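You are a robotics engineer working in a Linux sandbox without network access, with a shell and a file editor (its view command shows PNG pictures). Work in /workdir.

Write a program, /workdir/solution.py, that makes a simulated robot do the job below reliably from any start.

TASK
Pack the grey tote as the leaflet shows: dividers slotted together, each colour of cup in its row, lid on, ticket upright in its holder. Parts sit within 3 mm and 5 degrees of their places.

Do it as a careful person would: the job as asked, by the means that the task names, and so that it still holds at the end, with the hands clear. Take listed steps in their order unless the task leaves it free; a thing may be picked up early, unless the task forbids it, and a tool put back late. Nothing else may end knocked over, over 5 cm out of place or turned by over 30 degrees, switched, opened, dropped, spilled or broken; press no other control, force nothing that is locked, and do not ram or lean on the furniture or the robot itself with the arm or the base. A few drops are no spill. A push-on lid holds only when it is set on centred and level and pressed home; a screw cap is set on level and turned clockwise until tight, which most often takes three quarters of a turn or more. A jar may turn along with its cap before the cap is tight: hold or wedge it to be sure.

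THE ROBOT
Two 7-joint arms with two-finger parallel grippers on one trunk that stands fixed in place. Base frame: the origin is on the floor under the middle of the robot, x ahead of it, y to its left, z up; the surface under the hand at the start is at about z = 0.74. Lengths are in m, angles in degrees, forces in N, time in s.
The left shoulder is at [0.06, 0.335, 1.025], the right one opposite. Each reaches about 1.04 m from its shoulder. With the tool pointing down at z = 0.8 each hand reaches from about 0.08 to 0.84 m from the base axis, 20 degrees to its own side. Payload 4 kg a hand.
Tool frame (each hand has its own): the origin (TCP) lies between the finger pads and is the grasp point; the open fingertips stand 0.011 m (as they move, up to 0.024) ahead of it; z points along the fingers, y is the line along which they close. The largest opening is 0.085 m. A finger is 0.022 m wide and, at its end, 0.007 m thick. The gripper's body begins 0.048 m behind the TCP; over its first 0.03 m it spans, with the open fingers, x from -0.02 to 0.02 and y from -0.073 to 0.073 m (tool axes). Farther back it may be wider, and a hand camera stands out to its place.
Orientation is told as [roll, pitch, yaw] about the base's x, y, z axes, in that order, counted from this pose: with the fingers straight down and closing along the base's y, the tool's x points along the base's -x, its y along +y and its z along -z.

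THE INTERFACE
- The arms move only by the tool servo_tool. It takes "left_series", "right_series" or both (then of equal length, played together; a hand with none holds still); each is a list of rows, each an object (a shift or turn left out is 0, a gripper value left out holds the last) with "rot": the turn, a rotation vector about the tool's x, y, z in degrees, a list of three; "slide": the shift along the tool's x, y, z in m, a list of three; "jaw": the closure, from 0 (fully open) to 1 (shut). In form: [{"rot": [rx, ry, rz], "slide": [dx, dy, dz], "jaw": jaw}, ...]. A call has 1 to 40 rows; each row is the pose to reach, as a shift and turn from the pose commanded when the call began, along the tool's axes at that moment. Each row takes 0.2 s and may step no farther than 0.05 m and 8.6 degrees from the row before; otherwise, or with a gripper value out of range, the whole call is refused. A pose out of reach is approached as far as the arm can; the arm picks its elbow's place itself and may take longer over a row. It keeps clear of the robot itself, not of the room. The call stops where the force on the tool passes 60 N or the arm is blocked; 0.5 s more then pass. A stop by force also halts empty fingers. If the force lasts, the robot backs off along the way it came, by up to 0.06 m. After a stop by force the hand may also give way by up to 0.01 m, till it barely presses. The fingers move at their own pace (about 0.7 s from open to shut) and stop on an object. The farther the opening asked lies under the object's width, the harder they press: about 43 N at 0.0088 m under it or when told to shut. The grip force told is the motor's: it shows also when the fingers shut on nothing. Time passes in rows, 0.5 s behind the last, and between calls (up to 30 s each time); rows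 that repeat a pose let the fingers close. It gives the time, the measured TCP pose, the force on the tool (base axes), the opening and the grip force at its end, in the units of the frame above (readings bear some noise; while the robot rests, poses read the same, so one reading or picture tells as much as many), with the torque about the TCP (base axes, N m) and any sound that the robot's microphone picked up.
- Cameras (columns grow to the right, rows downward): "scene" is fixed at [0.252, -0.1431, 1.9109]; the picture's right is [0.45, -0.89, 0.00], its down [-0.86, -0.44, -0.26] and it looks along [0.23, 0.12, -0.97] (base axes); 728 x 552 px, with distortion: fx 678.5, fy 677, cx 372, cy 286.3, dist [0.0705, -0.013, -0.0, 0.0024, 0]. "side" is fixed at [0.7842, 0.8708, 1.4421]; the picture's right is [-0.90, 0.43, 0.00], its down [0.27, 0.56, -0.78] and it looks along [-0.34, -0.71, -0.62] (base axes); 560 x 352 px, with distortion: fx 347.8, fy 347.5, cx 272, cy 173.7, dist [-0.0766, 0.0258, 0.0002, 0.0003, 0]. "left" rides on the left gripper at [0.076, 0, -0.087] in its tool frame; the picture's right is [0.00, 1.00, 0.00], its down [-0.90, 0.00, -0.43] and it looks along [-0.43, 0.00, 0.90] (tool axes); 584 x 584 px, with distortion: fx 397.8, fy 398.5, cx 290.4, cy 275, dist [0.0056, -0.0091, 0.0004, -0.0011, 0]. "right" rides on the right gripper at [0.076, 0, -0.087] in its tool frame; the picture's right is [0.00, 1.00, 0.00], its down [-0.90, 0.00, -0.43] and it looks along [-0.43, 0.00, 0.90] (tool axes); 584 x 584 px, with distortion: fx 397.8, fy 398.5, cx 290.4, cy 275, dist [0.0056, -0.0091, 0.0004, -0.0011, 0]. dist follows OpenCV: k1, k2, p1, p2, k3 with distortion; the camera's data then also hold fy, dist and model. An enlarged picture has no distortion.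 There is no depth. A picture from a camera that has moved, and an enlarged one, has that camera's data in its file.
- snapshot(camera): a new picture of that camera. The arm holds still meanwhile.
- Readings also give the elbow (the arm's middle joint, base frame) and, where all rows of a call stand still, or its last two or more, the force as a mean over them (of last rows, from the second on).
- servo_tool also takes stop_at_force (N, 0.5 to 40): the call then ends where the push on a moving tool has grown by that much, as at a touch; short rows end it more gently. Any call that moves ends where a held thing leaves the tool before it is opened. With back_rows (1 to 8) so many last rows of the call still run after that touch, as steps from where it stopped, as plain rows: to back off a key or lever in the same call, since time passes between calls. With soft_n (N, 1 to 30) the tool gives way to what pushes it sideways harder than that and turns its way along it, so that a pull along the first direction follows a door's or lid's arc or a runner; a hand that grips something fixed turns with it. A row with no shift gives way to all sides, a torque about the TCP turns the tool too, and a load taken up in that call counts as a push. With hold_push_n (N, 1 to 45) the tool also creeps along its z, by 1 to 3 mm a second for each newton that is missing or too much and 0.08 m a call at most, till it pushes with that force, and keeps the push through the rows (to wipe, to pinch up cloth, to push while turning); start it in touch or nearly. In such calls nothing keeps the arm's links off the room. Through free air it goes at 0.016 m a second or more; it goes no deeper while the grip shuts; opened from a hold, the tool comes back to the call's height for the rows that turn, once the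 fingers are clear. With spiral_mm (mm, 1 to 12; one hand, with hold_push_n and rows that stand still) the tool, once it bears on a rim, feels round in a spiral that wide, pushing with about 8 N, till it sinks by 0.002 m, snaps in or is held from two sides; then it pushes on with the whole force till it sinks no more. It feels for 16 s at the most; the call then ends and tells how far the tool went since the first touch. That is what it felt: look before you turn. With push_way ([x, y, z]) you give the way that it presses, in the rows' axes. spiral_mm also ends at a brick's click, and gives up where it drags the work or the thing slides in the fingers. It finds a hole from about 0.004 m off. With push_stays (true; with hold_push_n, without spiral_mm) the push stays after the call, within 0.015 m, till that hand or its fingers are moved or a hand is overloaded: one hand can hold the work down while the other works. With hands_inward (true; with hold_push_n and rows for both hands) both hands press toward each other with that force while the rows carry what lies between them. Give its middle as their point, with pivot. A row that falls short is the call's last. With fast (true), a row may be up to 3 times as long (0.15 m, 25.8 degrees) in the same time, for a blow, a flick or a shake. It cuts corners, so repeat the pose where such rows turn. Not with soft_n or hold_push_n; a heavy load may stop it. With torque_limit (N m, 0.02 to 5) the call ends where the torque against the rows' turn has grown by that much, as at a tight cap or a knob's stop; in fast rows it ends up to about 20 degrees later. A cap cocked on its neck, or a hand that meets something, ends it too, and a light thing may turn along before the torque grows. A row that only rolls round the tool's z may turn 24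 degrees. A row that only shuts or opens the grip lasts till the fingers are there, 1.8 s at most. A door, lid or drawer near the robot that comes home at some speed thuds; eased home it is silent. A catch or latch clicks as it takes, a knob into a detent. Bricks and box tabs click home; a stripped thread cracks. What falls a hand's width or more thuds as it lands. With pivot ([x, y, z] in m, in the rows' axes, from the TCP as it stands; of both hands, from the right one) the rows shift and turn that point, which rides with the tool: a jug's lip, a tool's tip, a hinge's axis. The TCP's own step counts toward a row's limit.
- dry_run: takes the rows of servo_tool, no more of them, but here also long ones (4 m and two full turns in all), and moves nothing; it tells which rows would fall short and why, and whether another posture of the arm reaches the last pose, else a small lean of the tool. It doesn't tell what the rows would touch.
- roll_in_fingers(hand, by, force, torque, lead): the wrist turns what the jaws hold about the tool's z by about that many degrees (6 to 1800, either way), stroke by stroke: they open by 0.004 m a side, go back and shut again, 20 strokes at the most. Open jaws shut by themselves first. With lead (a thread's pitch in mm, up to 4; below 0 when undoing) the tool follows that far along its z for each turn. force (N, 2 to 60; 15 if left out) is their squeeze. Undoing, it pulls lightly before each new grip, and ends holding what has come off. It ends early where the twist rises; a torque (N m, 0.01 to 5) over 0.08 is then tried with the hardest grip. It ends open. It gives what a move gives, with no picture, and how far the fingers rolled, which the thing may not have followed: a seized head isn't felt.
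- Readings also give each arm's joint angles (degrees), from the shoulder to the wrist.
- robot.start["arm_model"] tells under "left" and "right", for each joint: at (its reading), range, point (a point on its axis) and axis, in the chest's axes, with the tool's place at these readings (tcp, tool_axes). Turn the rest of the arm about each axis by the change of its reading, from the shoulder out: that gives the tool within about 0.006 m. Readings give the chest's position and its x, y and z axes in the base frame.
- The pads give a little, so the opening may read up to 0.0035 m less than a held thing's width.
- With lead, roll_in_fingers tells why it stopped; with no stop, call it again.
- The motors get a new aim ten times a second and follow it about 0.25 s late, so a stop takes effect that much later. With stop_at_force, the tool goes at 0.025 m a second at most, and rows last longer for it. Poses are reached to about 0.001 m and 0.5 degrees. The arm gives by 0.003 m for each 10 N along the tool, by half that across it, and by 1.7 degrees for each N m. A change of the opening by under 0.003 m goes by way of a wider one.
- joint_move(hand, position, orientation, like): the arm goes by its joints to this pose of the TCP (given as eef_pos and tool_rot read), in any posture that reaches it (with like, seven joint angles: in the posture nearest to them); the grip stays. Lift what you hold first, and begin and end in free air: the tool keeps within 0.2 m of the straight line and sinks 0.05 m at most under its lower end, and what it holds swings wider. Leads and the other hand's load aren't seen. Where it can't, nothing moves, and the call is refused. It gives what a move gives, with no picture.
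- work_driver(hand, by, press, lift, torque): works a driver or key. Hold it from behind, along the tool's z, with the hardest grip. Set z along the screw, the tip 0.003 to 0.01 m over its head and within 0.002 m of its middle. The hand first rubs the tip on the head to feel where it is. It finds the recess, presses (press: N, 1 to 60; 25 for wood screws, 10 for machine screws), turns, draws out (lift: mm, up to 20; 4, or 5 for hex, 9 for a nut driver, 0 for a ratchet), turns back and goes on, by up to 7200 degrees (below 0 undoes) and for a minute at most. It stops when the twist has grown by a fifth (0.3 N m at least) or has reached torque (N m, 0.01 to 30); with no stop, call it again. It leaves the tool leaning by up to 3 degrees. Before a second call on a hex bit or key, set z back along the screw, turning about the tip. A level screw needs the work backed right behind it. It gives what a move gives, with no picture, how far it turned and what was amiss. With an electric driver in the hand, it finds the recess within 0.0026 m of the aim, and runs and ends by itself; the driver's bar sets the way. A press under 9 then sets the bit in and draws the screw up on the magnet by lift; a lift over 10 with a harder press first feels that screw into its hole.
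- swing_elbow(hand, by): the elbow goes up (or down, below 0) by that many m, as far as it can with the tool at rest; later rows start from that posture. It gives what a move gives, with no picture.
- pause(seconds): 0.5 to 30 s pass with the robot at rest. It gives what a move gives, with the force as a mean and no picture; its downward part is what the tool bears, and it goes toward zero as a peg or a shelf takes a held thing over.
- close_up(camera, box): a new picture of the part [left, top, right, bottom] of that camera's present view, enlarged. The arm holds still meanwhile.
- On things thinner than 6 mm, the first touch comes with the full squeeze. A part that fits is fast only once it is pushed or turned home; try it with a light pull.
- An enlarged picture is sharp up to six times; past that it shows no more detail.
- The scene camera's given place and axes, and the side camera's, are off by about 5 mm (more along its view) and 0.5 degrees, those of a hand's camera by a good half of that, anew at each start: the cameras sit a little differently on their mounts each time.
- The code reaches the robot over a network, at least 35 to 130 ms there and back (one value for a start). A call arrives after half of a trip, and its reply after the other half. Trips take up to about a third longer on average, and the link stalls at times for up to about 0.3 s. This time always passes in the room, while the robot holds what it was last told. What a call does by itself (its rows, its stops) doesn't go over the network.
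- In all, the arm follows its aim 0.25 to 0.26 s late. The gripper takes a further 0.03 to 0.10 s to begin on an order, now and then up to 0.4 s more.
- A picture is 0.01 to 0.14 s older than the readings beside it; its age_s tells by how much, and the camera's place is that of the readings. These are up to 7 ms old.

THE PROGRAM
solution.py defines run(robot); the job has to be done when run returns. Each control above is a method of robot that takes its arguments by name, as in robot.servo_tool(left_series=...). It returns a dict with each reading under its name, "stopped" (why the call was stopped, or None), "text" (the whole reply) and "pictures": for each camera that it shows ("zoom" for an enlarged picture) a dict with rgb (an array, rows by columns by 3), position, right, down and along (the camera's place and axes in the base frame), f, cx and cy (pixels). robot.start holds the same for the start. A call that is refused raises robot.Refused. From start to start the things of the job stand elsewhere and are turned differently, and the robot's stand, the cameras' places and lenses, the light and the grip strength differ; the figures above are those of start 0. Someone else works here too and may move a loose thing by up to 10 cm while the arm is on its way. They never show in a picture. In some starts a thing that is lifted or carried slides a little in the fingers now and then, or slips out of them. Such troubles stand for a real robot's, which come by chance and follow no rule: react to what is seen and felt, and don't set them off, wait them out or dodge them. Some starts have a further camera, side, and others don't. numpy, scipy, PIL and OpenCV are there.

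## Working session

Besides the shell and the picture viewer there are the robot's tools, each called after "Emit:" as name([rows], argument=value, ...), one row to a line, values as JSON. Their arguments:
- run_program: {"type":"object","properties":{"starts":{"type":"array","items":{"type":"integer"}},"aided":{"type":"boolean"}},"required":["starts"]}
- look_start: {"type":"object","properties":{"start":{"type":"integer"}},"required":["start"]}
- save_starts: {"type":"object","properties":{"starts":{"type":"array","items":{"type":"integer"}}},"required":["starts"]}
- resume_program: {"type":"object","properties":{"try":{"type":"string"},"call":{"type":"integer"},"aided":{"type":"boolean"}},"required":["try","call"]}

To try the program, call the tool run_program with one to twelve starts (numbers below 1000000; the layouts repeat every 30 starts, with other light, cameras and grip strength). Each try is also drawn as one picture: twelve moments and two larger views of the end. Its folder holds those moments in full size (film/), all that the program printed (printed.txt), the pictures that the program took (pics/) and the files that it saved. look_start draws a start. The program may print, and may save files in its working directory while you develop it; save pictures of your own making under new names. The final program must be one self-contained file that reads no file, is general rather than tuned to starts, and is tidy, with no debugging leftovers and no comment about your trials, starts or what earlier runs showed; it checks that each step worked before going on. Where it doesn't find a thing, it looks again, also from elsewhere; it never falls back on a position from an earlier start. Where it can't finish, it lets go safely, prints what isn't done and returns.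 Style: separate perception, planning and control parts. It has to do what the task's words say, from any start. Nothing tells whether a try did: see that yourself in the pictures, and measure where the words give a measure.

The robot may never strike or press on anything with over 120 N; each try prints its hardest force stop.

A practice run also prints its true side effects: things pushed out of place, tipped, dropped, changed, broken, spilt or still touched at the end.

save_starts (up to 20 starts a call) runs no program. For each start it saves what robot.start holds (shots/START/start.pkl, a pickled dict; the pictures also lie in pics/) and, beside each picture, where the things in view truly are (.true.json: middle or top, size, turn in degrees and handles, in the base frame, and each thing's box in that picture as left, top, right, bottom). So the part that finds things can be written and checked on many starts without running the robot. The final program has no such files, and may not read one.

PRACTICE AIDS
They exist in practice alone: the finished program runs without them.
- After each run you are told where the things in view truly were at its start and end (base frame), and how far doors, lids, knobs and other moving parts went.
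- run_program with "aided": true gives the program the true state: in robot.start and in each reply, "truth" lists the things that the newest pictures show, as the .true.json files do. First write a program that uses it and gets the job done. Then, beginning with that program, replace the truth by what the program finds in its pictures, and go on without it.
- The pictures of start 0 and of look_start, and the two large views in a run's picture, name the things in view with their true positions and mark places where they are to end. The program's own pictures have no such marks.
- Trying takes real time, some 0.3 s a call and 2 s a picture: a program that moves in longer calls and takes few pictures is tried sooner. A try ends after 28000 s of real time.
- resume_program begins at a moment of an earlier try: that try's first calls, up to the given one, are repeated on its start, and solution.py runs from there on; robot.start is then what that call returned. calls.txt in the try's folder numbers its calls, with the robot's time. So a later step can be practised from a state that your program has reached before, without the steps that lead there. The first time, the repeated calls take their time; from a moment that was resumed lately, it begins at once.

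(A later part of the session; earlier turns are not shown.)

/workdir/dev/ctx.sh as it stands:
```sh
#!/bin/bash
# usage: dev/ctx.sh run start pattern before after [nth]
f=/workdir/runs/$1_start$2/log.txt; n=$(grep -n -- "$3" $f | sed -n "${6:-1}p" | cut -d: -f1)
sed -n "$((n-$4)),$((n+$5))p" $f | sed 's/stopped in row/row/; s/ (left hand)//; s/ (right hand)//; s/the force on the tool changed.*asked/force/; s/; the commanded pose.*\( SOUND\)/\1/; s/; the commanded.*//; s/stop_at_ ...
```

```bash
cd /workdir && cat dev/x_debug.py; for s in 4 126; do cat runs/026_start$s/printed.txt | head -20; done; W=150 dev/ctx.sh 026 4 "no arm can" 30 25
```

```text
# ---- development only
import pickle, time, traceback
_log = open('log.txt', 'w'); _data = []; _n = [0]; _t0 = time.time(); _job = [None]
np.set_printoptions(precision=1, suppress=True, linewidth=200)
def log(*a): print(f'[{_n[0]}]', *a, file=_log, flush=True)
def _fmt(p): return f'{p.p*1000} yaw {p.yaw/DEG:.1f} tilt {p.tilt/DEG:.1f}'
_K = np.array([1e3, 1e3, 1e3, 57.3, 57.3, 57.3])
_fp = find_packed
def find_packed(part, views, place):
    r = _fp(part, views, place); log('PACKED', part.name, r and place.step_to(r) * _K); return r
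_hc = held_cup
def held_cup(view, expected):
    r = _hc(view, expected); log('HELD', None if r is expected else expected.step_to(r) * _K); return r
class _Robot:
    def __init__(s, r): s.r = r; s.start = r.start; s.Refused = r.Refused
    def __getattr__(s, name):
        f = getattr(s.r, name)
        def call(**k):
            d = f(**k); _n[0] += 1
            if name != 'snapshot':
                side = k.get('hand') or ('left' if 'left_series' in k else 'right'); rows = k.get(side + '_series', [])
                w = np.array(d[side + '_eef_pos']) - WRIST * (Rotation.from_euler('xyz', d[side + '_tool_rot'], degrees=True).as_matrix() @ DOWN)[:, 2] - SHOULDERS[side]
                e = np.array(d[side + '_elbow']) - SHOULDERS[side]; u = unit(w); dev = angle_between(e - u * (e @ u), Z - u * u[2]) / DEG
                log('  ', name[:5], side[0], len(rows), {a: b for a, b in k.items() if a in ('stop_at_force', 'hold_push_n')} or '', np.array(d[side + '_eef_pos']) * 1000, f"w{d[side+'_width']*1000:.1f} el{dev:.0f} F", np.array(d[side + '_wrist_force']), 'J', [round(j) for j in d[side + '_joint angles']], f'L{norm(w)*1000:.0f}', 'STOP ' + d['stopped'][:75] if d['stopped'] else '', ' '.join('SOUND ' + l[:90] for l in d['text'].split('\n') if any(w in l.lower() for w in ('sound', 'click', 'thud', 'heard'))))
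            return d
        return call
_look = Arm.look
def _look2(s):
    v = _look(s); stack = [f.name for f in traceback.extract_stack()[:-1] if f.name not in ('run', '_run', '<module>', 'wrapped', '_run_code', '_run_module_as_main', 'run_path', '_run_module_code', 'look_at', 'attempt', 'main', 'serve') and 'solution' in f.filename][-4:]
    _data.append(dict(call=_n[0], side=s.side, p=s.tool.p, R=s.tool.R, opening=s.opening, mount=(s.mount.error.p, s.mount.error.R), known=s.mount.known, tag='/'.join(stack), sunk=s.grip.sunk if s.load else 0.0,
                      scene=_dump(_job[0].scene), load=s.load and (s.load.kind, s.load.pose.p, s.load.pose.R)))
    pickle.dump(_data, open('data.pkl', 'wb')); log('   look', len(_data) - 1, s.side[0], _data[-1]['tag']); return v
Arm.look = _look2
def _dump(sc):
    P = lambda p: p and (p.p, p.R)
    return dict(tote=P(sc.tote), leaflet=P(sc.leaflet), border=sc.border, loose=[(q.kind, P(q.pose), q.colour) for q in sc.loose], packed=[(q.kind, P(q.pose), q.colour, P(q.place)) for q in sc.packed])
def _wrap(cls, name, before=None, after=None):
    f = getattr(cls, name)
    def wrapped(*a, **k):
        if before: before(*a, **k)
        try: r = f(*a, **k)
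        except Setback as e:
            if not hasattr(e, 'seen'): e.seen = 1; log('SETBACK', name, e)
            raise
        if after: after(r, *a, **k)
        return r
    setattr(cls, name, wrapped)
_wrap(Packer, '__init__', after=lambda r, s, robot: _job.__setitem__(0, s))
_wrap(Packer, 'take', lambda s, t, *a: log('TAKE', t.part.name, _fmt(t.part.pose), t.side, f'c{t.cost:.1f} x{t.grip.tool.p[0]*1000:.0f}{"S" if t.grip.scoops else "" if t.put else "R"} free {t.grip.free*1000:.0f} pitch {np.arctan2(-t.grip.tool.R[0,2],-t.grip.tool.R[2,2])/DEG:.0f}'))
_wrap(Scout, 'take_stock', after=lambda r, s, v: [log('STOCK', p.name, _fmt(p.pose)) for p in s.scene.loose] + [log('STOCK flats', len(s.scene.flats), 'cloth', len(s.scene.cloth), 'tote', _fmt(s.scene.tote))])
_wrap(Scout, 'measure', after=lambda r, s, p, v: log('MEASURE', p.name, _fmt(p.pose), 'shift', (p.pose.p - r.inverse()(p.pose.p)) * 1000))
_wrap(Scout, 'seek_plate', after=lambda r, s, k: log('SEEK', k, r and _fmt(s.scene.loose[-1].pose)))
_wrap(Packer, 'rake', lambda s, t: log('RAKE', t.side, _fmt(t.taken), (t.put.p - t.taken.p) * 1000))
_wrap(Packer, 'hand_over', lambda *a: log('HANDOVER'))
_hp = held_plate
def held_plate(view, kind, expected):
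    r = _hp(view, kind, expected); log('HELDPLATE', None if r is expected else expected.step_to(r) * _K); return r
_wrap(Scene, 'move_tote', lambda s, p: log('TOTE', _fmt(p)))
_wrap(Arm, 'lower', after=lambda r, *a: log(f'LOWER left {r*1000:.1f}'))
_wrap(Arm, 'thread', after=lambda r, s, g, *a: log(f'THREAD {r} left {(s.tool.p[2]-g.p[2])*1000:.1f}'))
_wrap(Arm, 'set_fingers', after=lambda r, s, o, **k: s.grip and o == s.grip.hold and log(f'GRIP {s.opening*1000:.1f}'))
_wrap(Packer, 'attempt', lambda s, name, step: log('STEP', name, f't={time.time()-_t0:.0f} cpu={time.process_time():.0f}'))
_wrap(Packer, 'regroup', lambda s, t: log('REGROUP', t))
_wrap(Packer, 'tamp', after=lambda r, s, d: log('TAMP', _fmt(d.pose)))
_wrap(Arm, 'press', after=lambda r, *a: log(f'PRESS {r*1000:.1f}'))
_run = run
def run(robot):
    try: _run(_Robot(robot))
    except Exception: traceback.print_exc(file=_log); _log.flush(); raise
    log('END', f't={time.time()-_t0:.0f} cpu={time.process_time():.0f}')
a short divider: the short divider slipped in the fingers
the ticket: no arm can bring a ticket to its place
The tote is packed.
a long divider: the long divider does not go in
the ticket: no arm can bring a ticket to its place
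the ticket: no arm can bring a ticket to its place
The tote is packed.
[615] THREAD True left 2.1
[616] s l 1 {'saf': 4} [604.8 -10.8 830. ] w1.5 el3 F [-2.3  1.7  2.2]  
[617] s l 1  [605.2 -11.3 829. ] w13.9 el2 F [-0.2 -0.1  0.2]  
[618] s l 3  [605.4 -10.8 864.3] w13.9 el3 F [-0.8  0.2 -0.4]  
[619] s l 13  [599.4   5.8 916. ] w13.9 el13 F [-0.8 -0.5 -0.1]  
[620]    look 99 l pack/sits/inspect/close_views
[621] s l 16  [598.3  -1.2 914.4] w13.9 el1 F [ 0.1 -0.2  0.5]  
[622] s l 11  [598.7  -5.2 915.9] w13.9 el9 F [ 0.3 -0.2  0.5]  
[623]    look 100 l pack/sits/inspect/close_views
[623] TOTE [694.8 -18.2 740. ] yaw -94.9 tilt 0.0
[623] PACKED ticket [ 0.3 -0.1 -2.7 -0.7 -0.   0.2]
[624] s l 16  [ 624.   517.6 1068. ] w85.4 el4 F [-0.2 -0.3 -0.7]  
[625]    look 101 l fill/choose/look_again/sweep
[626] s l 9  [ 339.4  619.1 1072.1] w85.4 el4 F [0.4 0.5 0.1]  
[627]    look 102 l fill/choose/look_again/sweep
[628] s l 6  [ 291.   431.2 1072.4] w85.4 el7 F [-0.5  0.5 -0.1]  
[629]    look 103 l fill/choose/look_again/sweep
[630] s l 8  [ 423.2  203.8 1073.6] w85.4 el17 F [-0.3  0.2 -0.8]  
[631]    look 104 l fill/choose/look_again/sweep
[632] s l 12  [ 280.   580.8 1001.9] w85.4 el2 F [-1.2 -0.5  0.5]  
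[633] s r 6  [ 346.8 -309.5 1070.7] w85.4 el12 F [-0.1 -0.7 -0.1]  
[634]    look 105 r fill/choose/look_again/sweep
[635] s r 10  [ 666.  -330.5 1071.3] w85.4 el7 F [-0.4 -0.1  0. ]  
[636]    look 106 r fill/choose/look_again/sweep
[637] s r 10  [ 662.4  -14.2 1071.4] w85.4 el8 F [-0.1 -0.6 -1.6]  
[638]    look 107 r fill/choose/look_again/sweep
[639] s r 10  [ 343.4   -4.1 1074.8] w85.4 el8 F [-0.3 -0.9  0.5]  
[640]    look 108 r fill/choose/look_again/sweep
[640] TOTE [694.8 -18.4 740. ] yaw -94.9 tilt 0.0
[640] STOCK flats 38 cloth 19137 tote [694.8 -18.4 740. ] yaw -94.9 tilt 0.0
[640] REGROUP no arm can bring a ticket to its place
[641] s r 16  [501.3 -14.2 975.2] w85.4 el20 F [-0.3  0.9 -0.7]  
[642]    swing r 0  [501.  -13.8 975.6] w85.4 el17 F [ 0.1 -0.7 -0.1]  
[643] s r 10  [599.  -19.6 912.5] w85.4 el33 F [ 0.  -0.4  0. ]  
[644]    look 109 r pack/sits/inspect/close_views
[645]    swing r 0  [599.1 -19.6 912.8] w85.4 el15 F [0.2 0.5 0.4]  
[646] s r 16  [599.1 -21.4 912.3] w85.4 el2 F [-0.2  0.  -0.6]  
[647] s r 11  [598.5 -22.8 912.3] w85.4 el6 F [ 0.1 -0.8 -0.2]  
[648]    look 110 r pack/sits/inspect/close_views
[648] TOTE [694.8 -18.2 740. ] yaw -94.9 tilt 0.0
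[648] PACKED ticket [-0.6 -0.3 -1.4  0.1  0.3  0.2]
[649] s r 13  [ 362.1 -379.5  976.6] w85.4 el2 F [ 0.1  0.8 -0.3]  
[649] END t=1464 cpu=114
```

```bash
cd /workdir && grep -H "PACKED ticket" runs/02[1-6]_*/log.txt runs/01[6-9]_*/log.txt runs/020_*/log.txt | sed 's/runs.//; s/.log.txt//'; cat runs/026_start4/*.txt | grep -i -n "ticket" | grep -v "^.*\[[0-9]*\]" | head; ls runs/026_start4
```

```text
021_start133:[617] PACKED ticket [-0.9 -0.2 -1.8  2.   0.   0.3]
021_start133:[652] PACKED ticket [-0.3  0.2 -1.9  0.4 -0.2  0.1]
021_start134:[639] PACKED ticket [ 0.6  0.1 -1.1  0.8  0.6 -0. ]
021_start135:[643] PACKED ticket [-0.1 -0.2 -0.8 -0.1  0.1  0. ]
021_start144:[486] PACKED ticket [ 1.2 -0.3  0.2  0.1 -0.3 -0. ]
021_start152:[595] PACKED ticket [-1.6 -0.3  0.3  0.2  0.8  0.3]
021_start161:[753] PACKED ticket [-0.6  0.3 -0.6 -0.  -0.2  0.1]
026_start0:[593] PACKED ticket [-0.6 -0.2 -1.7  3.   0.   0.2]
026_start0:[622] PACKED ticket [ 0.1 -0.1 -1.6  0.6 -0.1  0.2]
026_start126:[680] PACKED ticket [ 0.  -0.4 -1.9  2.2  0.1 -0.1]
026_start126:[741] PACKED ticket [ 0.5 -0.4 -2.9  2.4 -0.2 -0.1]
026_start126:[763] PACKED ticket [ 0.7 -0.3 -2.3  2.4  0.1 -0.2]
026_start126:[824] PACKED ticket [ 1.2 -0.3 -3.   1.1  0.5 -0.1]
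026_start126:[848] PACKED ticket [ 0.6  0.1  1.  -0.1  0.6  0.3]
026_start127:[599] PACKED ticket [-0.5  0.2  0.3 -0.4  0.2  0. ]
026_start4:[623] PACKED ticket [ 0.3 -0.1 -2.7 -0.7 -0.   0.2]
026_start4:[648] PACKED ticket [-0.6 -0.3 -1.4  0.1  0.3  0.2]
016_start120:[713] PACKED ticket [ 1.1 -1.6 -0.7 -0.5  0.1 -0. ]
016_start126:[746] PACKED ticket [-0.1 -0.3 -0.8  0.5 -0.   0. ]
016_start128:[696] PACKED ticket [-0.7 -0.1 -0.5  0.7 -0.1  0. ]
018_start123:[803] PACKED ticket [ 0.  -0.5 -2.   1.7 -0.6  0.2]
018_start123:[839] PACKED ticket [-0.7 -0.5 -2.1  2.  -0.6  0.2]
018_start123:[868] PACKED ticket [ 0.1 -0.5 -1.9  2.  -0.6  0.2]
018_start123:[874] PACKED ticket [ 0.1 -0.5 -2.   2.  -0.5  0.2]
018_start123:[912] PACKED ticket [-0.7 -0.5 -1.8  3.  -0.7  0.1]
018_start123:[951] PACKED ticket [-0.7 -0.4 -1.7  2.  -0.5  0.2]
018_start123:[985] PACKED ticket [ 0.2 -0.5 -1.9  2.2 -0.5  0.2]
018_start123:[991] PACKED ticket [-0.  -0.5 -2.1  2.4 -0.4  0.1]
018_start123:[1026] PACKED ticket [ 0.3 -0.5 -2.5  2.5 -0.5  0. ]
018_start123:[1056] PACKED ticket [-0.8 -0.5 -1.3  2.  -0.7  0. ]
018_start123:[1095] PACKED ticket [-0.1 -0.5 -1.7  2.  -0.6  0.4]
018_start125:[704] PACKED ticket [-0.9 -0.  -0.1  1.1  1.5 -0.1]
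018_start129:[598] PACKED ticket [-0.6 -0.3 -1.2  1.   0.3 -0. ]
018_start130:[556] PACKED ticket [ 0.6 -0.4 -1.2  1.3 -0.1  0. ]
018_start132:[776] PACKED ticket [ 0.5  0.2 -1.9 -0.3 -0.6 -0.2]
1568:the ticket: no arm can bring a ticket to its place
calls.txt
data.pkl
film
film.png
log.txt
pics
printed.txt
solution.py
```

```bash
cd /workdir && cat src/c_find.py | sed -n 1,330p
```

```text
# ------------------------------------------------------ seeking from above


class Ground:
    """A level grid on which pictures are laid flat to seek shapes in them."""

    def __init__(self, middle=(0.66, 0.0), span=(0.48, 0.80), cell=2 * MM):
        self.cell = cell
        self.shape = tuple(fft.next_fast_len(int(2 * half / cell)) for half in span)
        self.origin = np.array(middle[:2]) - np.array(self.shape) * cell / 2
        self.places = self.origin + np.moveaxis(np.indices(self.shape), 0, -1) * cell

    def field(self, views, height, feature):
        """A feature of the flattened pictures, as a mean over those that show the place."""
        points = np.dstack([self.places, np.full(self.shape, height)])
        total, count = 0, 0
        for view in views:
            pixels = view.project(points)
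            shown = cv2.erode(view.shows(pixels).astype(np.float32), None)
            total, count = total + feature(view.sample(view.rgb, pixels)) * shown, count + shown
        return total / np.maximum(count, 1)

    def match(self, values, points, weights, yaws, turning=False):
        """Best score and yaw, at each place, of a template of weighted points.

        With turning, values and weights are edge directions as doubled angles.
        """
        spectrum = fft.fft2(values.astype(np.complex64))
        best, best_yaw = np.full(self.shape, -np.inf), np.zeros(self.shape)
        for yaw in yaws:
            cells = np.round(Pose.flat(0, 0, 0, yaw)(points)[:, :2] / self.cell).astype(int) % self.shape
            kernel = np.zeros(self.shape, np.complex64)
            np.add.at(kernel, tuple(cells.T), weights * (np.exp(2j * yaw) if turning else 1))
            score = fft.ifft2(spectrum * fft.fft2(kernel).conj()).real
            best_yaw[score > best] = yaw
            best = np.maximum(best, score)
        return best, best_yaw

    def peaks(self, score, yaw, least, spacing, most):
        """The best separate places of a match, as level poses on the table."""
        score, found = score.copy(), []
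        while len(found) < most and score.max() > least:
            cell = np.unravel_index(score.argmax(), self.shape)
            found.append(Pose.flat(*self.places[cell], TABLE, yaw[cell]))
            score[norm(self.places - self.places[cell]) < spacing] = -np.inf
        return found

    def seek_outline(self, views, height, edges, yaws, least, spacing, most):
        """Level poses at which the pictures show these edges at this height."""
        directions = -(edges[:, 1, 0] + 1j * edges[:, 1, 1]) ** 2 / len(edges)
        matched = self.match(self.field(views, height, edge_directions), edges[:, 0], directions, yaws, True)
        return self.peaks(*matched, least, spacing, most)


def edge_directions(rgb):
    slope = (cv2.Sobel(rgb, -1, 0, 1, scale=1 / 8) + 1j * cv2.Sobel(rgb, -1, 1, 0, scale=1 / 8))
    doubled = (slope ** 2).mean(-1)
    doubled *= 1 / (np.abs(doubled) + 30)
    return cv2.GaussianBlur(doubled.real, (0, 0), 0.8) + 1j * cv2.GaussianBlur(doubled.imag, (0, 0), 0.8)


def paleness(rgb):
    return np.clip((rgb.min(-1) - 70) / 50, 0, 1)


def yellowness(rgb):
    return np.clip(((rgb[..., :2].min(-1) - rgb[..., 2]) / (rgb.sum(-1) + 30) - 0.16) / 0.08, 0, 1)


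def pale_ridges(rgb):
    pale = np.ascontiguousarray(rgb.min(-1))
    return np.clip(cv2.morphologyEx(pale, cv2.MORPH_TOPHAT, np.ones((5, 5))) / (pale + 10) / 0.4, 0, 1)


def median_colour(views, points):
    colours = np.concatenate([view.colours(points) for view in views])
    return np.median(colours, 0) if len(colours) >= 4 else np.full(3, np.nan)


def patch(size, height, middle=(0, 0), count=6):
    """A small level grid of points."""
    ticks = np.linspace(-0.5, 0.5, count)
    return np.array([(middle[0] + u * size[0], middle[1] + v * size[1], height) for u in ticks for v in ticks])


# ------------------------------------------------------------ tote and lid

BOX_OUTLINE = np.concatenate([edges for _, edges in rectangle(TOTE, 0)])
HALF_CIRCLE = np.arange(0, 180, 2.5) * DEG


def handle_contrast(views, lid):
    """Brightness of the place of a lid's handle against the lid around it."""
    handle = median_colour(views, lid(patch(HANDLE * 0.6, LID[2] + HANDLE[2])))
    around = median_colour(views, lid(np.concatenate([patch((0.12, 0.02), LID[2], (0, y)) for y in (-0.05, 0.05)])))
    return handle.mean() / around.mean()


def find_tote(views, ground, lid=None, yaws=HALF_CIRCLE):
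    """The open tote's pose; which way round it stands is left open."""
    best, spread = (0.6, None), slack(10, 10, 3, 0.05, 0.05, 3)
    for guess in ground.seek_outline(views, TABLE + TOTE[2], BOX_OUTLINE, yaws, 0.12, 0.05, 6):
        if lid is None or norm((guess.p - lid.pose.p)[:2]) > 0.15:
            fits = [fit_edges([view], tote_edges, guess, spread, 10) for view in views]
            support = sum(fit.support * fit.shown for fit in fits) / (sum(fit.shown for fit in fits) + 25)
            if support > best[0]:
                best = support, max(fits, key=lambda fit: fit.support * fit.shown).pose
    return best[1] and Pose.flat(*best[1].p[:2], TABLE, best[1].yaw)


def holder_darkness(views, tote):
    """How dark the place of the ticket holder is against what lies beside it; None if unseen."""
    ratios = []
    for view in views:
        if tote.local(view.camera.p)[1] < HOLDER_LOW[1] - 0.03:
            middle, beside = (
                median_colour([view], tote([(x, y * MM, HOLDER_HIGH[2]) for x in xs for y in (-92, -93, -94)])).mean()
                for xs in (np.linspace(-0.025, 0.025, 8), (-0.06, -0.05, -0.042, 0.042, 0.05, 0.06)))
            ratios.append(middle / beside)
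    return np.nanmedian(ratios) if np.isfinite(ratios).any() else None


def find_lid(views):
    guesses = Ground(cell=3 * MM).seek_outline(views, TABLE + BOARD + LID[2], BOX_OUTLINE, HALF_CIRCLE, 0.15, 0.05, 6)
    fits = [fit_edges(views, lid_edges, guess.shifted(Z * BOARD), slack(10, 10, 4, 2, 2, 3), 10) for guess in guesses]
    fits = [fit for fit in fits if fit.good(0.4, 60) and handle_contrast(views, fit.pose) < 0.6]
    return Part("lid", max(fits, key=lambda fit: fit.support).pose) if fits else None


def find_leaflet(views):
    """The middle of the leaflet's foot, x pointing the way that it leans."""
    white = np.percentile([view.rgb.min(-1) for view in views], 98)

    def paperiness(rgb):
        return np.clip((rgb.min(-1) / white - 0.55) / 0.25, 0, 1)

    half = LEAFLET[1] / 2
    paper = patch((0.02, 2 * half - 0.01), 0, (0.018, 0), 12)
    front = patch((0.02, 2 * half), 0, (-0.018, 0), 12)
    ends = np.concatenate([patch((0.02, 0.02), 0, (0.005, side * (half + 0.025))) for side in (-1, 1)])
    weights = np.repeat([1 / len(paper), -0.8 / len(front), -0.2 / len(ends)], [len(paper), len(front), len(ends)])
    ground = Ground(cell=4 * MM)
    matched = ground.match(ground.field(views, TABLE + 5 * MM, paperiness), np.concatenate([paper, front, ends]),
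                           weights, np.arange(-40, 41, 2) * DEG)
    face = np.array([(up, y, up) for up in np.linspace(0.05, 0.5, 8) for y in np.linspace(-0.48, 0.48, 20)]) * LEAFLET
    return next((foot for foot in ground.peaks(*matched, 0.45, 0.1, 3)
                 if seen_share(views, foot(face)[None], paperiness)[0] > 0.5), None)


# ---------------------------------------------------- dividers and ticket


def find_standing_dividers(views, ground):
    """The dividers that stand on the board: light lines of the right length at their height."""
    ridges = ground.field(views, TABLE + BOARD + LONG[2], pale_ridges).astype(np.float32)
    count, labels = cv2.connectedComponents((ridges > 0.55).astype(np.uint8))
    along, tries = np.arange(-0.24, 0.24, MM), []
    for label in np.flatnonzero(np.bincount(labels.ravel(), minlength=count) > 20)[1:]:
        way, middle = cv2.fitLine(ground.places[labels == label], cv2.DIST_HUBER, 0, MM, 0.001).reshape(2, 2)
        for yaw in heading(way) + np.arange(-2, 2.1, 0.5) * DEG:
            places = middle + along[:, None] * level(yaw)[:2]
            profile = View.sample(ridges, ((places - ground.origin) / ground.cell)[:, ::-1]) - 0.4
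            for kind, size in DIVIDERS.items():
                sums = np.convolve(profile, np.ones(round((size[0] - 2 * CHAMFER) / MM)), "same")
                tries.append((sums.max(), kind, Pose.flat(*places[sums.argmax()], TABLE + BOARD, yaw)))
    tried, found = [], []
    for score, kind, guess in sorted(tries, key=lambda item: -item[0]):
        if score > 35 and all((np.abs(other.local(guess.p))[:2] > (0.2, 0.015)).any() for other in tried):
            tried.append(guess)
            fit = fit_edges(views, strip_edges(DIVIDERS[kind]), guess, slack(4, 3, 1, 0.1, 0.3, 2), 4)
            if fit.good(0.45, 60) and seen_share(views, fit.pose(patch((0.15, 0.04), 0))[None], woodiness)[0] > 0.3:
                found.append(Part(kind, fit.pose))
    return found


def find_standing_ticket(views, ground):
    middle = TABLE + BOARD + TICKET[2] / 2
    yellow = cv2.GaussianBlur(ground.field(views, middle, yellowness), (0, 0), 3)
    face = np.array([(x, 0, z) for x in np.linspace(-26, 26, 6) for z in np.linspace(16, 66, 6)]) * MM
    around = np.array([(x, 0, z) for x, z in [(s * 36, z) for s in (-1, 1) for z in (20, 35, 50, 65)]
                       + [(x, 77) for x in (-25, -10, 10, 25)]]) * MM
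    shifts, fits = level_shifts(0.024, 0.002), []
    for spot in ground.peaks(yellow, 0 * yellow, 0.08, 0.06, 3):
        best = 0.15, None
        for yaw in HALF_CIRCLE[::2]:
            pose = Pose.flat(*spot.p[:2], TABLE + BOARD, yaw)
            score = (seen_share(views, pose(face) + shifts[:, None], yellowness)
                     - seen_share(views, pose(around) + shifts[:, None], yellowness))
            if score.max() > best[0]:
                best = score.max(), pose.shifted(shifts[score.argmax()])
        if best[1]:
            fits.append((best[0], fit_ticket(views, ticket_edges, best[1], slack(5, 5, 1, 2, 0.3, 5))))
    return Part("ticket", max(fits, key=lambda item: item[0] * item[1].support)[1].pose) if fits else None


def fit_ticket(views, model, guess, spread):
    """Fits the ticket to its yellow patch first, as its print and the wood have edges of their own."""
    patches = [view.silhouette(yellowness, guess(SOLIDS["ticket"][0])) for view in views]
    rough = fit_edges(patches, model, guess, spread, 20)
    return replace(rough, pose=fit_edges(views, model, rough.pose, slack(0.5, 0.5, 0.5, 0.5, 0.2, 0.5), 2).pose)


def upright_grid(xs, zs):
    return np.array([(x, 0, z) for x in xs for z in zs]) * MM


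# Points of a plate's notches or label, and plain points to compare them with.
MARKS = {"long divider": (upright_grid((-58, 0, 58), range(23, 35, 2)), upright_grid((-46, -12, 12, 46), range(23, 35, 2))),
         "short divider": (upright_grid((-29, 29), range(2, 14, 2)), upright_grid((-41, -17, 17, 41), range(2, 14, 2))),
         "ticket": (upright_grid(range(-20, 21, 2), (25, 28, 31)), upright_grid((-24, -5, 0, 5, 24), (8, 12, 16)))}


def mark_contrast(views, kind, pose):
    """How clearly the marks that tell a plate's top from its bottom are seen at this pose."""
    facing = [view for view in views if abs(unit(pose.local(view.camera.p))[1]) > 0.3]
    contrasts = [np.abs(np.log(np.divide(*(median_colour([view], pose(points)) + 10 for points in MARKS[kind])))).max()
                 for view in facing]
    return np.nanmax(contrasts + [0.0])


def divider_likeness(views, kind, pose):
    """How well the image of a divider at this pose is a patch without colour that is lighter than what is round it."""
    def inside_and_outside(view):
        _, pixels, normals, _ = place_edges(view, pose, plate_edges(kind))
        inward = normals * np.sign(((view.project(pose(Z * LONG[2] / 2)) - pixels) * normals).sum(1))[:, None]
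        return pixels + 2 * inward, pixels - 3 * inward

    inside, outside = paired_colours(views, inside_and_outside)
    face = pose(upright_grid(np.linspace(-0.47, 0.47, 40) * PLATES[kind][0] / MM, range(6, 31, 4)))
    grey = seen_share(views, face[None], lambda rgb: np.ptp(rgb, axis=-1) < 0.2 * rgb.max(-1))[0]
    return grey * np.sum(inside.min(1) > 1.1 * outside.min(1)) / (len(inside) + 1)


def borne_out(views, kind, fit):
    """Whether a plate is at the fitted pose: a clear outline or clear marks make up for the other."""
    return (fit.good(0.35, 120) and fit.support + 0.5 * min(1, mark_contrast(views, kind, fit.pose)) > 0.72
            and (kind == "ticket" or divider_likeness(views, kind, fit.pose) > 0.62))


def pale_bands(rgb):
    return cv2.morphologyEx(np.ascontiguousarray(rgb.min(-1)), cv2.MORPH_TOPHAT, np.ones((25, 25))) / 255


def divider_guesses(views, kind, region, known):
    """Likely poses: each pale band in the first view is tried at all heights and slants in the others."""
    size, top, soft = PLATES[kind], views[0], [view.blurred(2.0) for view in views]
    pale, guesses = region.field([top.without(*known)], TABLE + 0.03, pale_bands), []
    for width in (2 * MM, 14 * MM, 30 * MM):
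        band = [patch((size[0], breadth), 0, (0, aside), 24) for breadth, aside in
                ((width, 0), (0, width / 2 + 6 * MM), (0, -width / 2 - 6 * MM))]
        matched = region.match(pale, np.concatenate(band), np.repeat([1, -0.5, -0.5], 24 ** 2) / 24 ** 2, HALF_CIRCLE)
        for hint in region.peaks(*matched, 0.04, 0.02, 3):
            hint, tries = hint.shifted(Z * 0.03), []
            ray = (top.camera.p - hint.p) / (top.camera.p - hint.p)[2]
            shifts = np.array([ray * up + hint.R[:, 1] * aside for up in range(-28, 50, 4) for aside in (-5, 0, 5)]) * MM
            for roll, pitch in itertools.product(np.arange(-75, 91, 15) * DEG, signed(0, 4, 8, 13, 18)):
                pose = hint @ Pose(R=turn(Y * pitch) @ turn(X * roll)) @ Pose(-Z * size[2] / 2)
                scores = scan(soft, plate_edges(kind), pose, shifts) - 0.1 * abs(pitch)
                scores[pose(SOLIDS[kind][0])[:, 2].min() + shifts[:, 2] < TABLE - 4 * MM] = 0
                tries.append((scores.max(), pose.shifted(shifts[scores.argmax()])))
            guesses += [pose for _, pose in sorted(tries, key=lambda item: -item[0])[:3]]
    return guesses


def fit_divider(views, kind, guess):
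    model, shifts = plate_edges(kind), np.arange(-25, 26)[:, None] * MM
    pose = fit_edges(views, model, guess, slack(1, 4, 4, 8, 3, 2), 6).pose
    shifts = shifts * pose.R[:, 0]
    return fit_edges(views, model, pose.shifted(shifts[scan(views, model, pose, shifts).argmax()]), slack(2, 2, 2, 4, 1, 1), 4)


def fit_stray_ticket(views, region):
    spots = region.peaks(cv2.GaussianBlur(region.field(views, TABLE + 0.02, yellowness), (0, 0), 8),
                         np.zeros(region.shape), 0.05, 1, 1)
    fits = []
    for spot in spots:
        patches = [view.silhouette(yellowness, spot(corners((-0.04, -0.04, 0), (0.04, 0.04, 0.07)))) for view in views]
        for yaw, (roll, height) in itertools.product(HALF_CIRCLE[::12], ((90, 10), (60, 25), (120, 25), (0, 43))):
            guess = Pose(spot.p + Z * height * MM, turn(Z * yaw) @ turn(X * roll * DEG)) @ Pose(-Z * TICKET[2] / 2)
            fits.append(fit_edges(patches, ticket_edges, guess, slack(20, 20, 20, 20, 20, 20), 40))
    return fits


def coincide(plate, other):
    return (np.abs((plate.middle - other.middle) @ other.pose.R) < (0.1, 0.005, 0.012)).all()


def find_stray_plate(views, kind, spot, others, known):
    """A plate in any pose near the spot that is none of the other plates; known solids are passed over.

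    Its marks tell which way up it lies; the steeper it stands, the likelier it has kept its top up.
    """
    region = Ground(spot, (0.22, 0.22))
    if kind == "ticket":
        fits = fit_stray_ticket(views, region)
    else:
        fits = [fit_divider(views, kind, guess) for guess in divider_guesses(views, kind, region, known)]
    for fit in sorted(fits, key=lambda fit: -fit.support):
        ways_up = [fit.pose, fit.pose @ Pose(Z * PLATES[kind][2], turn(Y * np.pi))]
        fit.pose = max(ways_up, key=lambda pose: mark_contrast(views, kind, pose) + 2 * pose.R[2, 2] ** 3)
        part = Part(kind, fit.pose, stray=True)
        if borne_out(views, kind, fit) and not any(coincide(part, other) for other in others):
            return part
    return None


def seen_share(views, points, feature):
    """Mean of a colour feature over each row of points, where they are shown."""
    total, count = 0, 1e-6
    for view in views:
        pixels = view.project(points)
        shown = view.shows(pixels)
        total, count = total + (feature(view.sample(view.rgb, pixels)) * shown).sum(1), count + shown.sum(1)
    return total / count


# -------------------------------------------------------------------- cups

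SURE = 0.55
CUP_MIDDLE = Z * CUP_HEIGHT / 2
ON_ITS_SIDE = Pose((0, 0, 21.5 * MM), turn(Y * 87 * DEG)) @ Pose(-CUP_MIDDLE)
UPSIDE_DOWN = Pose(Z * CUP_HEIGHT, turn(Y * np.pi))
CUP_SIDE = np.concatenate([
    line((a[0] - CUP_HEIGHT / 2, side * a[1], 0), (b[0] - CUP_HEIGHT / 2, side * b[1], 0), trim=MM)
    for a, b in (((0, 0), CUP_PROFILE[0]), CUP_PROFILE[[1, 2]], CUP_PROFILE[[2, 3]], CUP_PROFILE[[3, 5]],
                 (CUP_PROFILE[5], (CUP_HEIGHT, 0))) for side in (-1, 1)])
```

```bash
cd /workdir && cat src/c_find.py | sed -n 330,570p
```

```text
def colour_name(rgb):
    red, green, blue = rgb / rgb.sum()
    if blue - max(red, green) > 0.1:
        return "blue"
    if green - (red + blue) / 2 > 0.038 and green > red:
        return "green"
    return "white" if max(red, green, blue) - min(red, green, blue) < 0.085 else None


def paired_colours(views, pixel_pairs):
    """Colours at two sets of pixels in each view, where it shows both of a pair."""
    pairs = []
    for view in views:
        pixels = np.stack(pixel_pairs(view), 1)
        pairs.append(view.sample(view.rgb, pixels)[view.shows(pixels).all(1)])
    return np.moveaxis(np.concatenate(pairs), 1, 0)


def rim_evidence(views, pose):
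    """Colour of a standing cup, and the share of its rim that is lighter than the hollow."""
    rings = [pose(circle(radius * MM, CUP_HEIGHT, 48)) for radius in (21.7, 17.5)]
    rim, hollow = paired_colours(views, lambda view: [view.project(points) for points in rings])
    if len(rim) < 20:
        return None, 0.0
    return colour_name(np.median(rim + hollow, 0)), np.mean(rim.max(1) > 1.1 * hollow.max(1))


def body_evidence(views, pose):
    """Colour of a cup seen from outside, and how well its body stands out as one patch."""
    def inside_and_outside(view):
        border, middle = view.project(pose(outline(view, pose, CUP_POINTS)[:, 0])), view.project(pose(CUP_MIDDLE))
        return [middle + (border - middle) * share for share in (0.72, 1.2)]

    inside, outside = (np.log(colours + 12) for colours in paired_colours(views, inside_and_outside))
    if len(inside) < 25:
        return None, 0.0
    name = colour_name(np.exp(np.median(inside, 0)) - 12)
    gain = inside - outside
    if name == "blue":
        return name, np.mean(gain[:, 2] - gain[:, 0] > 0.3)
    greener = (gain[:, 1] - gain[:, 0] > 0.25) & (name == "green")
    return name, np.mean(greener | (gain[:, 1:].mean(1) > 0.15))


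def cup_slack(pose):
    return slack(3, 5, 5, 8, 2, 0.01) if 1 < pose.tilt < 2 else slack(5, 5, 4, 0.3, 0.3, 0.01)


def scanned(views, model, poses, span):
    """Each pose at its best small level shift, the best borne out first."""
    nearest = min(norm(view.camera.p - poses[0].p) for view in views)
    shifts, tries = level_shifts(span, np.clip(nearest / 200, MM, 2 * MM)), []
    for pose in poses:
        scores = scan(views, model, pose, shifts)
        tries.append((scores.max(), pose.shifted(shifts[scores.argmax()])))
    return [pose for _, pose in sorted(tries, key=lambda item: -item[0])]


def standing_cup(views, spot, span=0.008, levels=(TABLE, TABLE + BOARD)):
    """Colour, pose and certainty of a cup that stands near this spot, on one of the levels."""
    guesses = [scanned(views, cup_rim_edges, [Pose((*spot[:2], height))], span)[0] for height in levels]
    fit = max((fit_edges(views, cup_rim_edges, guess, slack(5, 5, 0.2, 0.05, 0.05, 0.01), 4) for guess in guesses),
              key=lambda fit: fit.support)
    colour, evidence = rim_evidence(views, fit.pose)
    return colour, fit.pose, evidence * fit.support ** 0.5


def fallen_cup(views, guesses, span=0.008, reaches=(4,)):
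    fits = [fit_edges(views, cup_edges, guess, cup_slack(guess), reach)
            for guess in scanned(views, cup_edges, guesses, span)[:3] for reach in reaches]
    fit = max(fits, key=lambda fit: fit.support)
    colour, evidence = body_evidence(views, fit.pose)
    return colour, fit.pose, evidence * fit.support ** 0.5


def find_cups(views, ground, hidden=()):
    """The cups on the table, but for those whose image falls on one of the hidden solids."""
    sights = [view.without(*hidden) for view in views]
    rim = ring((CUP_RADIUS + CUP_BORE) / 2, 0)
    spots = ground.seek_outline(views, TABLE + BOARD / 2 + CUP_HEIGHT, rim, [0], 0.22, 0.03, 40)
    spots += ground.seek_outline(views, TABLE + CUP_RADIUS, CUP_SIDE, np.arange(0, 360, 15) * DEG, 0.28, 0.03, 40)
    fallen = [UPSIDE_DOWN] + [Pose.flat(0, 0, 0, yaw * DEG) @ ON_ITS_SIDE for yaw in range(0, 360, 15)]
    found = []
    for spot in spots:
        foot = Pose(spot.p + Z * BOARD / 2)
        probe = foot(circle(0.008, 0.7 * CUP_HEIGHT, 4))
        showing = [view for view, sight in zip(views, sights) if sight.shows(view.project(probe)).all()]
        if showing and all(norm(foot(CUP_MIDDLE) - pose(CUP_MIDDLE)) > 0.03 for _, pose, score in found if score > 0.7):
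            found.append(standing_cup(showing, foot.p))
            if found[-1][2] < 0.6:
                found.append(fallen_cup(showing, [foot @ rest for rest in fallen]))
    cups = []
    for colour, pose, score in sorted(found, key=lambda item: -item[2]):
        if colour and score > SURE and all(norm(pose(CUP_MIDDLE) - cup.middle) > 0.038 for cup in cups):
            cups.append(Part("cup", pose, colour))
    return cups


# ------------------------------------------------------------- the table top


def woodiness(rgb):
    return np.clip(((rgb[..., 0] - rgb[..., 2]) / (rgb.sum(-1) + 30) - 0.03) / 0.04, 0, 1)


def blueness(rgb):
    return np.clip(((rgb[..., 2] - rgb[..., :2].max(-1)) / (rgb.sum(-1) + 30) - 0.08) / 0.04, 0, 1)


def disc(radius, cell):
    return cv2.getStructuringElement(cv2.MORPH_ELLIPSE, (2 * round(radius / cell) + 1,) * 2)


def find_cloth(views):
    """Places that are covered by blue cloth."""
    ground = Ground()
    blue = (ground.field(views, TABLE + 0.02, blueness) > 0.4).astype(np.uint8)
    wide = cv2.morphologyEx(blue, cv2.MORPH_OPEN, disc(0.04, ground.cell))
    return ground.places[cv2.dilate(wide, disc(0.015, ground.cell)) > 0]


def find_flats(views, things):
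    """Spots, among these points of things on the table, that lie wholly on a board or wholly off it."""
    ground = Ground(cell=5 * MM)
    wood, seen = (ground.field(views, TABLE + BOARD / 2, feature) for feature in (woodiness, lambda rgb: 1))
    among = np.zeros(ground.shape, np.uint8)
    cells = np.round((things[:, :2] - ground.origin) / ground.cell).astype(np.int32)
    cv2.fillConvexPoly(among, cv2.convexHull(cells[:, ::-1].copy()), 1)
    flats = []
    for height, even in ((TABLE + BOARD, wood > 0.7), (TABLE, wood < 0.2)):
        inside = cv2.erode(among * even * (seen > 0), disc(0.035, ground.cell)) > 0
        flats += [np.append(place, height) for place in ground.places[::6, ::6][inside[::6, ::6]]]
    return flats


# ------------------------------------------------------- measuring close by

MODELS = {"long divider": strip_edges(LONG), "short divider": strip_edges(SHORT),
          "lid": lid_edges, "ticket": ticket_edges}


def remeasure_cup(cup, views):
    if cup.upright:
        levels = (TABLE + TOTE_FLOOR,) if cup.place else (TABLE, TABLE + BOARD)
        colour, pose, score = standing_cup(views, cup.pose.p, 0.012, levels)
        pose = Pose.flat(*pose.p, cup.pose.yaw)
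    else:
        turned = [Pose(cup.middle, turn(Z * angle * DEG)) @ Pose(-cup.middle) @ cup.pose for angle in (0, -12, 12)]
        colour, pose, score = fallen_cup(views, turned, 0.012, (4, 12))
    return pose if colour == cup.colour and score > (SURE if cup.upright else SURE / 2) else None


def remeasure_divider(divider, views):
    """The first view has to show the divider whole, since only its ends tell where its middle is."""
    guess, model = divider.pose, MODELS[divider.kind]
    if not divider.place:
        seen = [part.pose for part in find_standing_dividers(views[:1], Ground(guess.p, (0.25, 0.25)))
                if part.kind == divider.kind and (np.abs(guess.local(part.pose.p)) < (0.08, 0.01, 1)).all()]
        if not seen:
            return None
        guess = Pose.flat(*seen[0].p, guess.yaw + wrap(seen[0].yaw - guess.yaw, np.pi))
    for view in views:
        fit = fit_edges([view], model, guess, slack(2, 3, 0.3, 0.1, 0.1, 2), 8)
        guess = fit.pose
    return fit.pose if fit.good(0.45) else None


def remeasure_lid(lid, views):
    fit = fit_edges(views, lid_edges, scanned(views[:1], lid_edges, [lid.pose], 0.008)[0], slack(5, 5, 3, 1.5, 1.5, 2), 6)
    return fit.pose if fit.good(0.45) else None


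def remeasure_ticket(ticket, views):
    """The first two views have to show its faces."""
    fit = fit_ticket(views[:2], ticket_top_edges if ticket.place else ticket_edges, ticket.pose, slack(8, 8, 1, 3, 0.3, 6))
    return fit.pose if fit.good(0.4) else None


def remeasure_stray(plate, views):
    """The views have to show it from above and from either side."""
    if plate.kind == "ticket":
        fit = fit_ticket(views, ticket_edges, plate.pose, slack(8, 8, 8, 8, 8, 8))
    else:
        fit = fit_divider(views, plate.kind, plate.pose)
    return fit.pose if borne_out(views, plate.kind, fit) else None


def remeasure(part, views):
    """The part's pose from close views, the last of which must bear it out; None if it is not there."""
    if part.stray:
        return remeasure_stray(part, views)
    pose = {"cup": remeasure_cup, "lid": remeasure_lid, "ticket": remeasure_ticket}.get(
        part.kind, remeasure_divider)(part, views)
    model = MODELS.get(part.kind, cup_rim_edges if part.upright else cup_edges)
    last = pose and fit_edges(views[-1:], model, pose, slack(1.5, 1.5, 1.5, 1, 1, 1.5), 6)
    return pose if last and (last.shown < 15 or last.support > 0.35) else None


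def track_tote(views, tote, covered):
    """The tote's pose if it stands about where it stood, else None; covered tells that its lid is on."""
    model, frame = (lid_edges, LID_PLACE) if covered else (tote_edges, Pose())
    fit = fit_edges(views, model, tote @ frame, slack(1.5, 1.5, 0.7, 0.2, 0.2, 0.7), 9)
    return Pose.flat(*fit.pose.p[:2], TABLE, fit.pose.yaw) if fit.good(0.55, 12) else None


def find_packed(part, views, place):
    """The pose of a part that should be at this place in the tote; None if it is not there."""
    if part.kind == "cup":
        colour, pose, score = standing_cup(views, place.p, 0.006, place.p[2:])
        return Pose(pose.p, place.R) if colour == part.colour and score > 0.45 else None
    if part.kind in DIVIDERS:
        rises = Z * np.arange(-2, 30, 0.5)[:, None] * MM
        scores = scan(views, MODELS[part.kind], place, rises) - rises[:, 2]
        fit = fit_edges(views, MODELS[part.kind], place.shifted(rises[scores.argmax()]), slack(0.3, 0.2, 3, 0.1, 2, 0.1), 5)
    elif part.kind == "lid":
        fit = fit_edges(views, lid_edges, place, slack(3, 3, 4, 3, 3, 3), 10)
    else:
        fit = fit_ticket(views, ticket_top_edges, place, slack(2, 1, 8, 3, 3, 1))
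    return fit.pose if fit.good(0.45) else None


def held_cup(view, expected):
    """The pose of a cup that hangs on the fingers, as far as it can be made out."""
    fit = fit_edges([view], cup_edges, expected, slack(2, 1, 3, 1.5, 1.5, 0.01), 12)
    return fit.pose if fit.good(0.3) else expected


def held_plate(view, kind, expected):
    """The pose of a plate that is held across its breadth, as far as it can be made out."""
    spread = slack(0.5, 3, 5, 3, 0.3, 4) if kind == "ticket" else slack(5, 3, 0.5, 4, 0.3, 3)
    fit = fit_edges([view], plate_edges(kind), expected, spread, 12)
    return fit.pose if fit.good(0.4, 20) else expected
```

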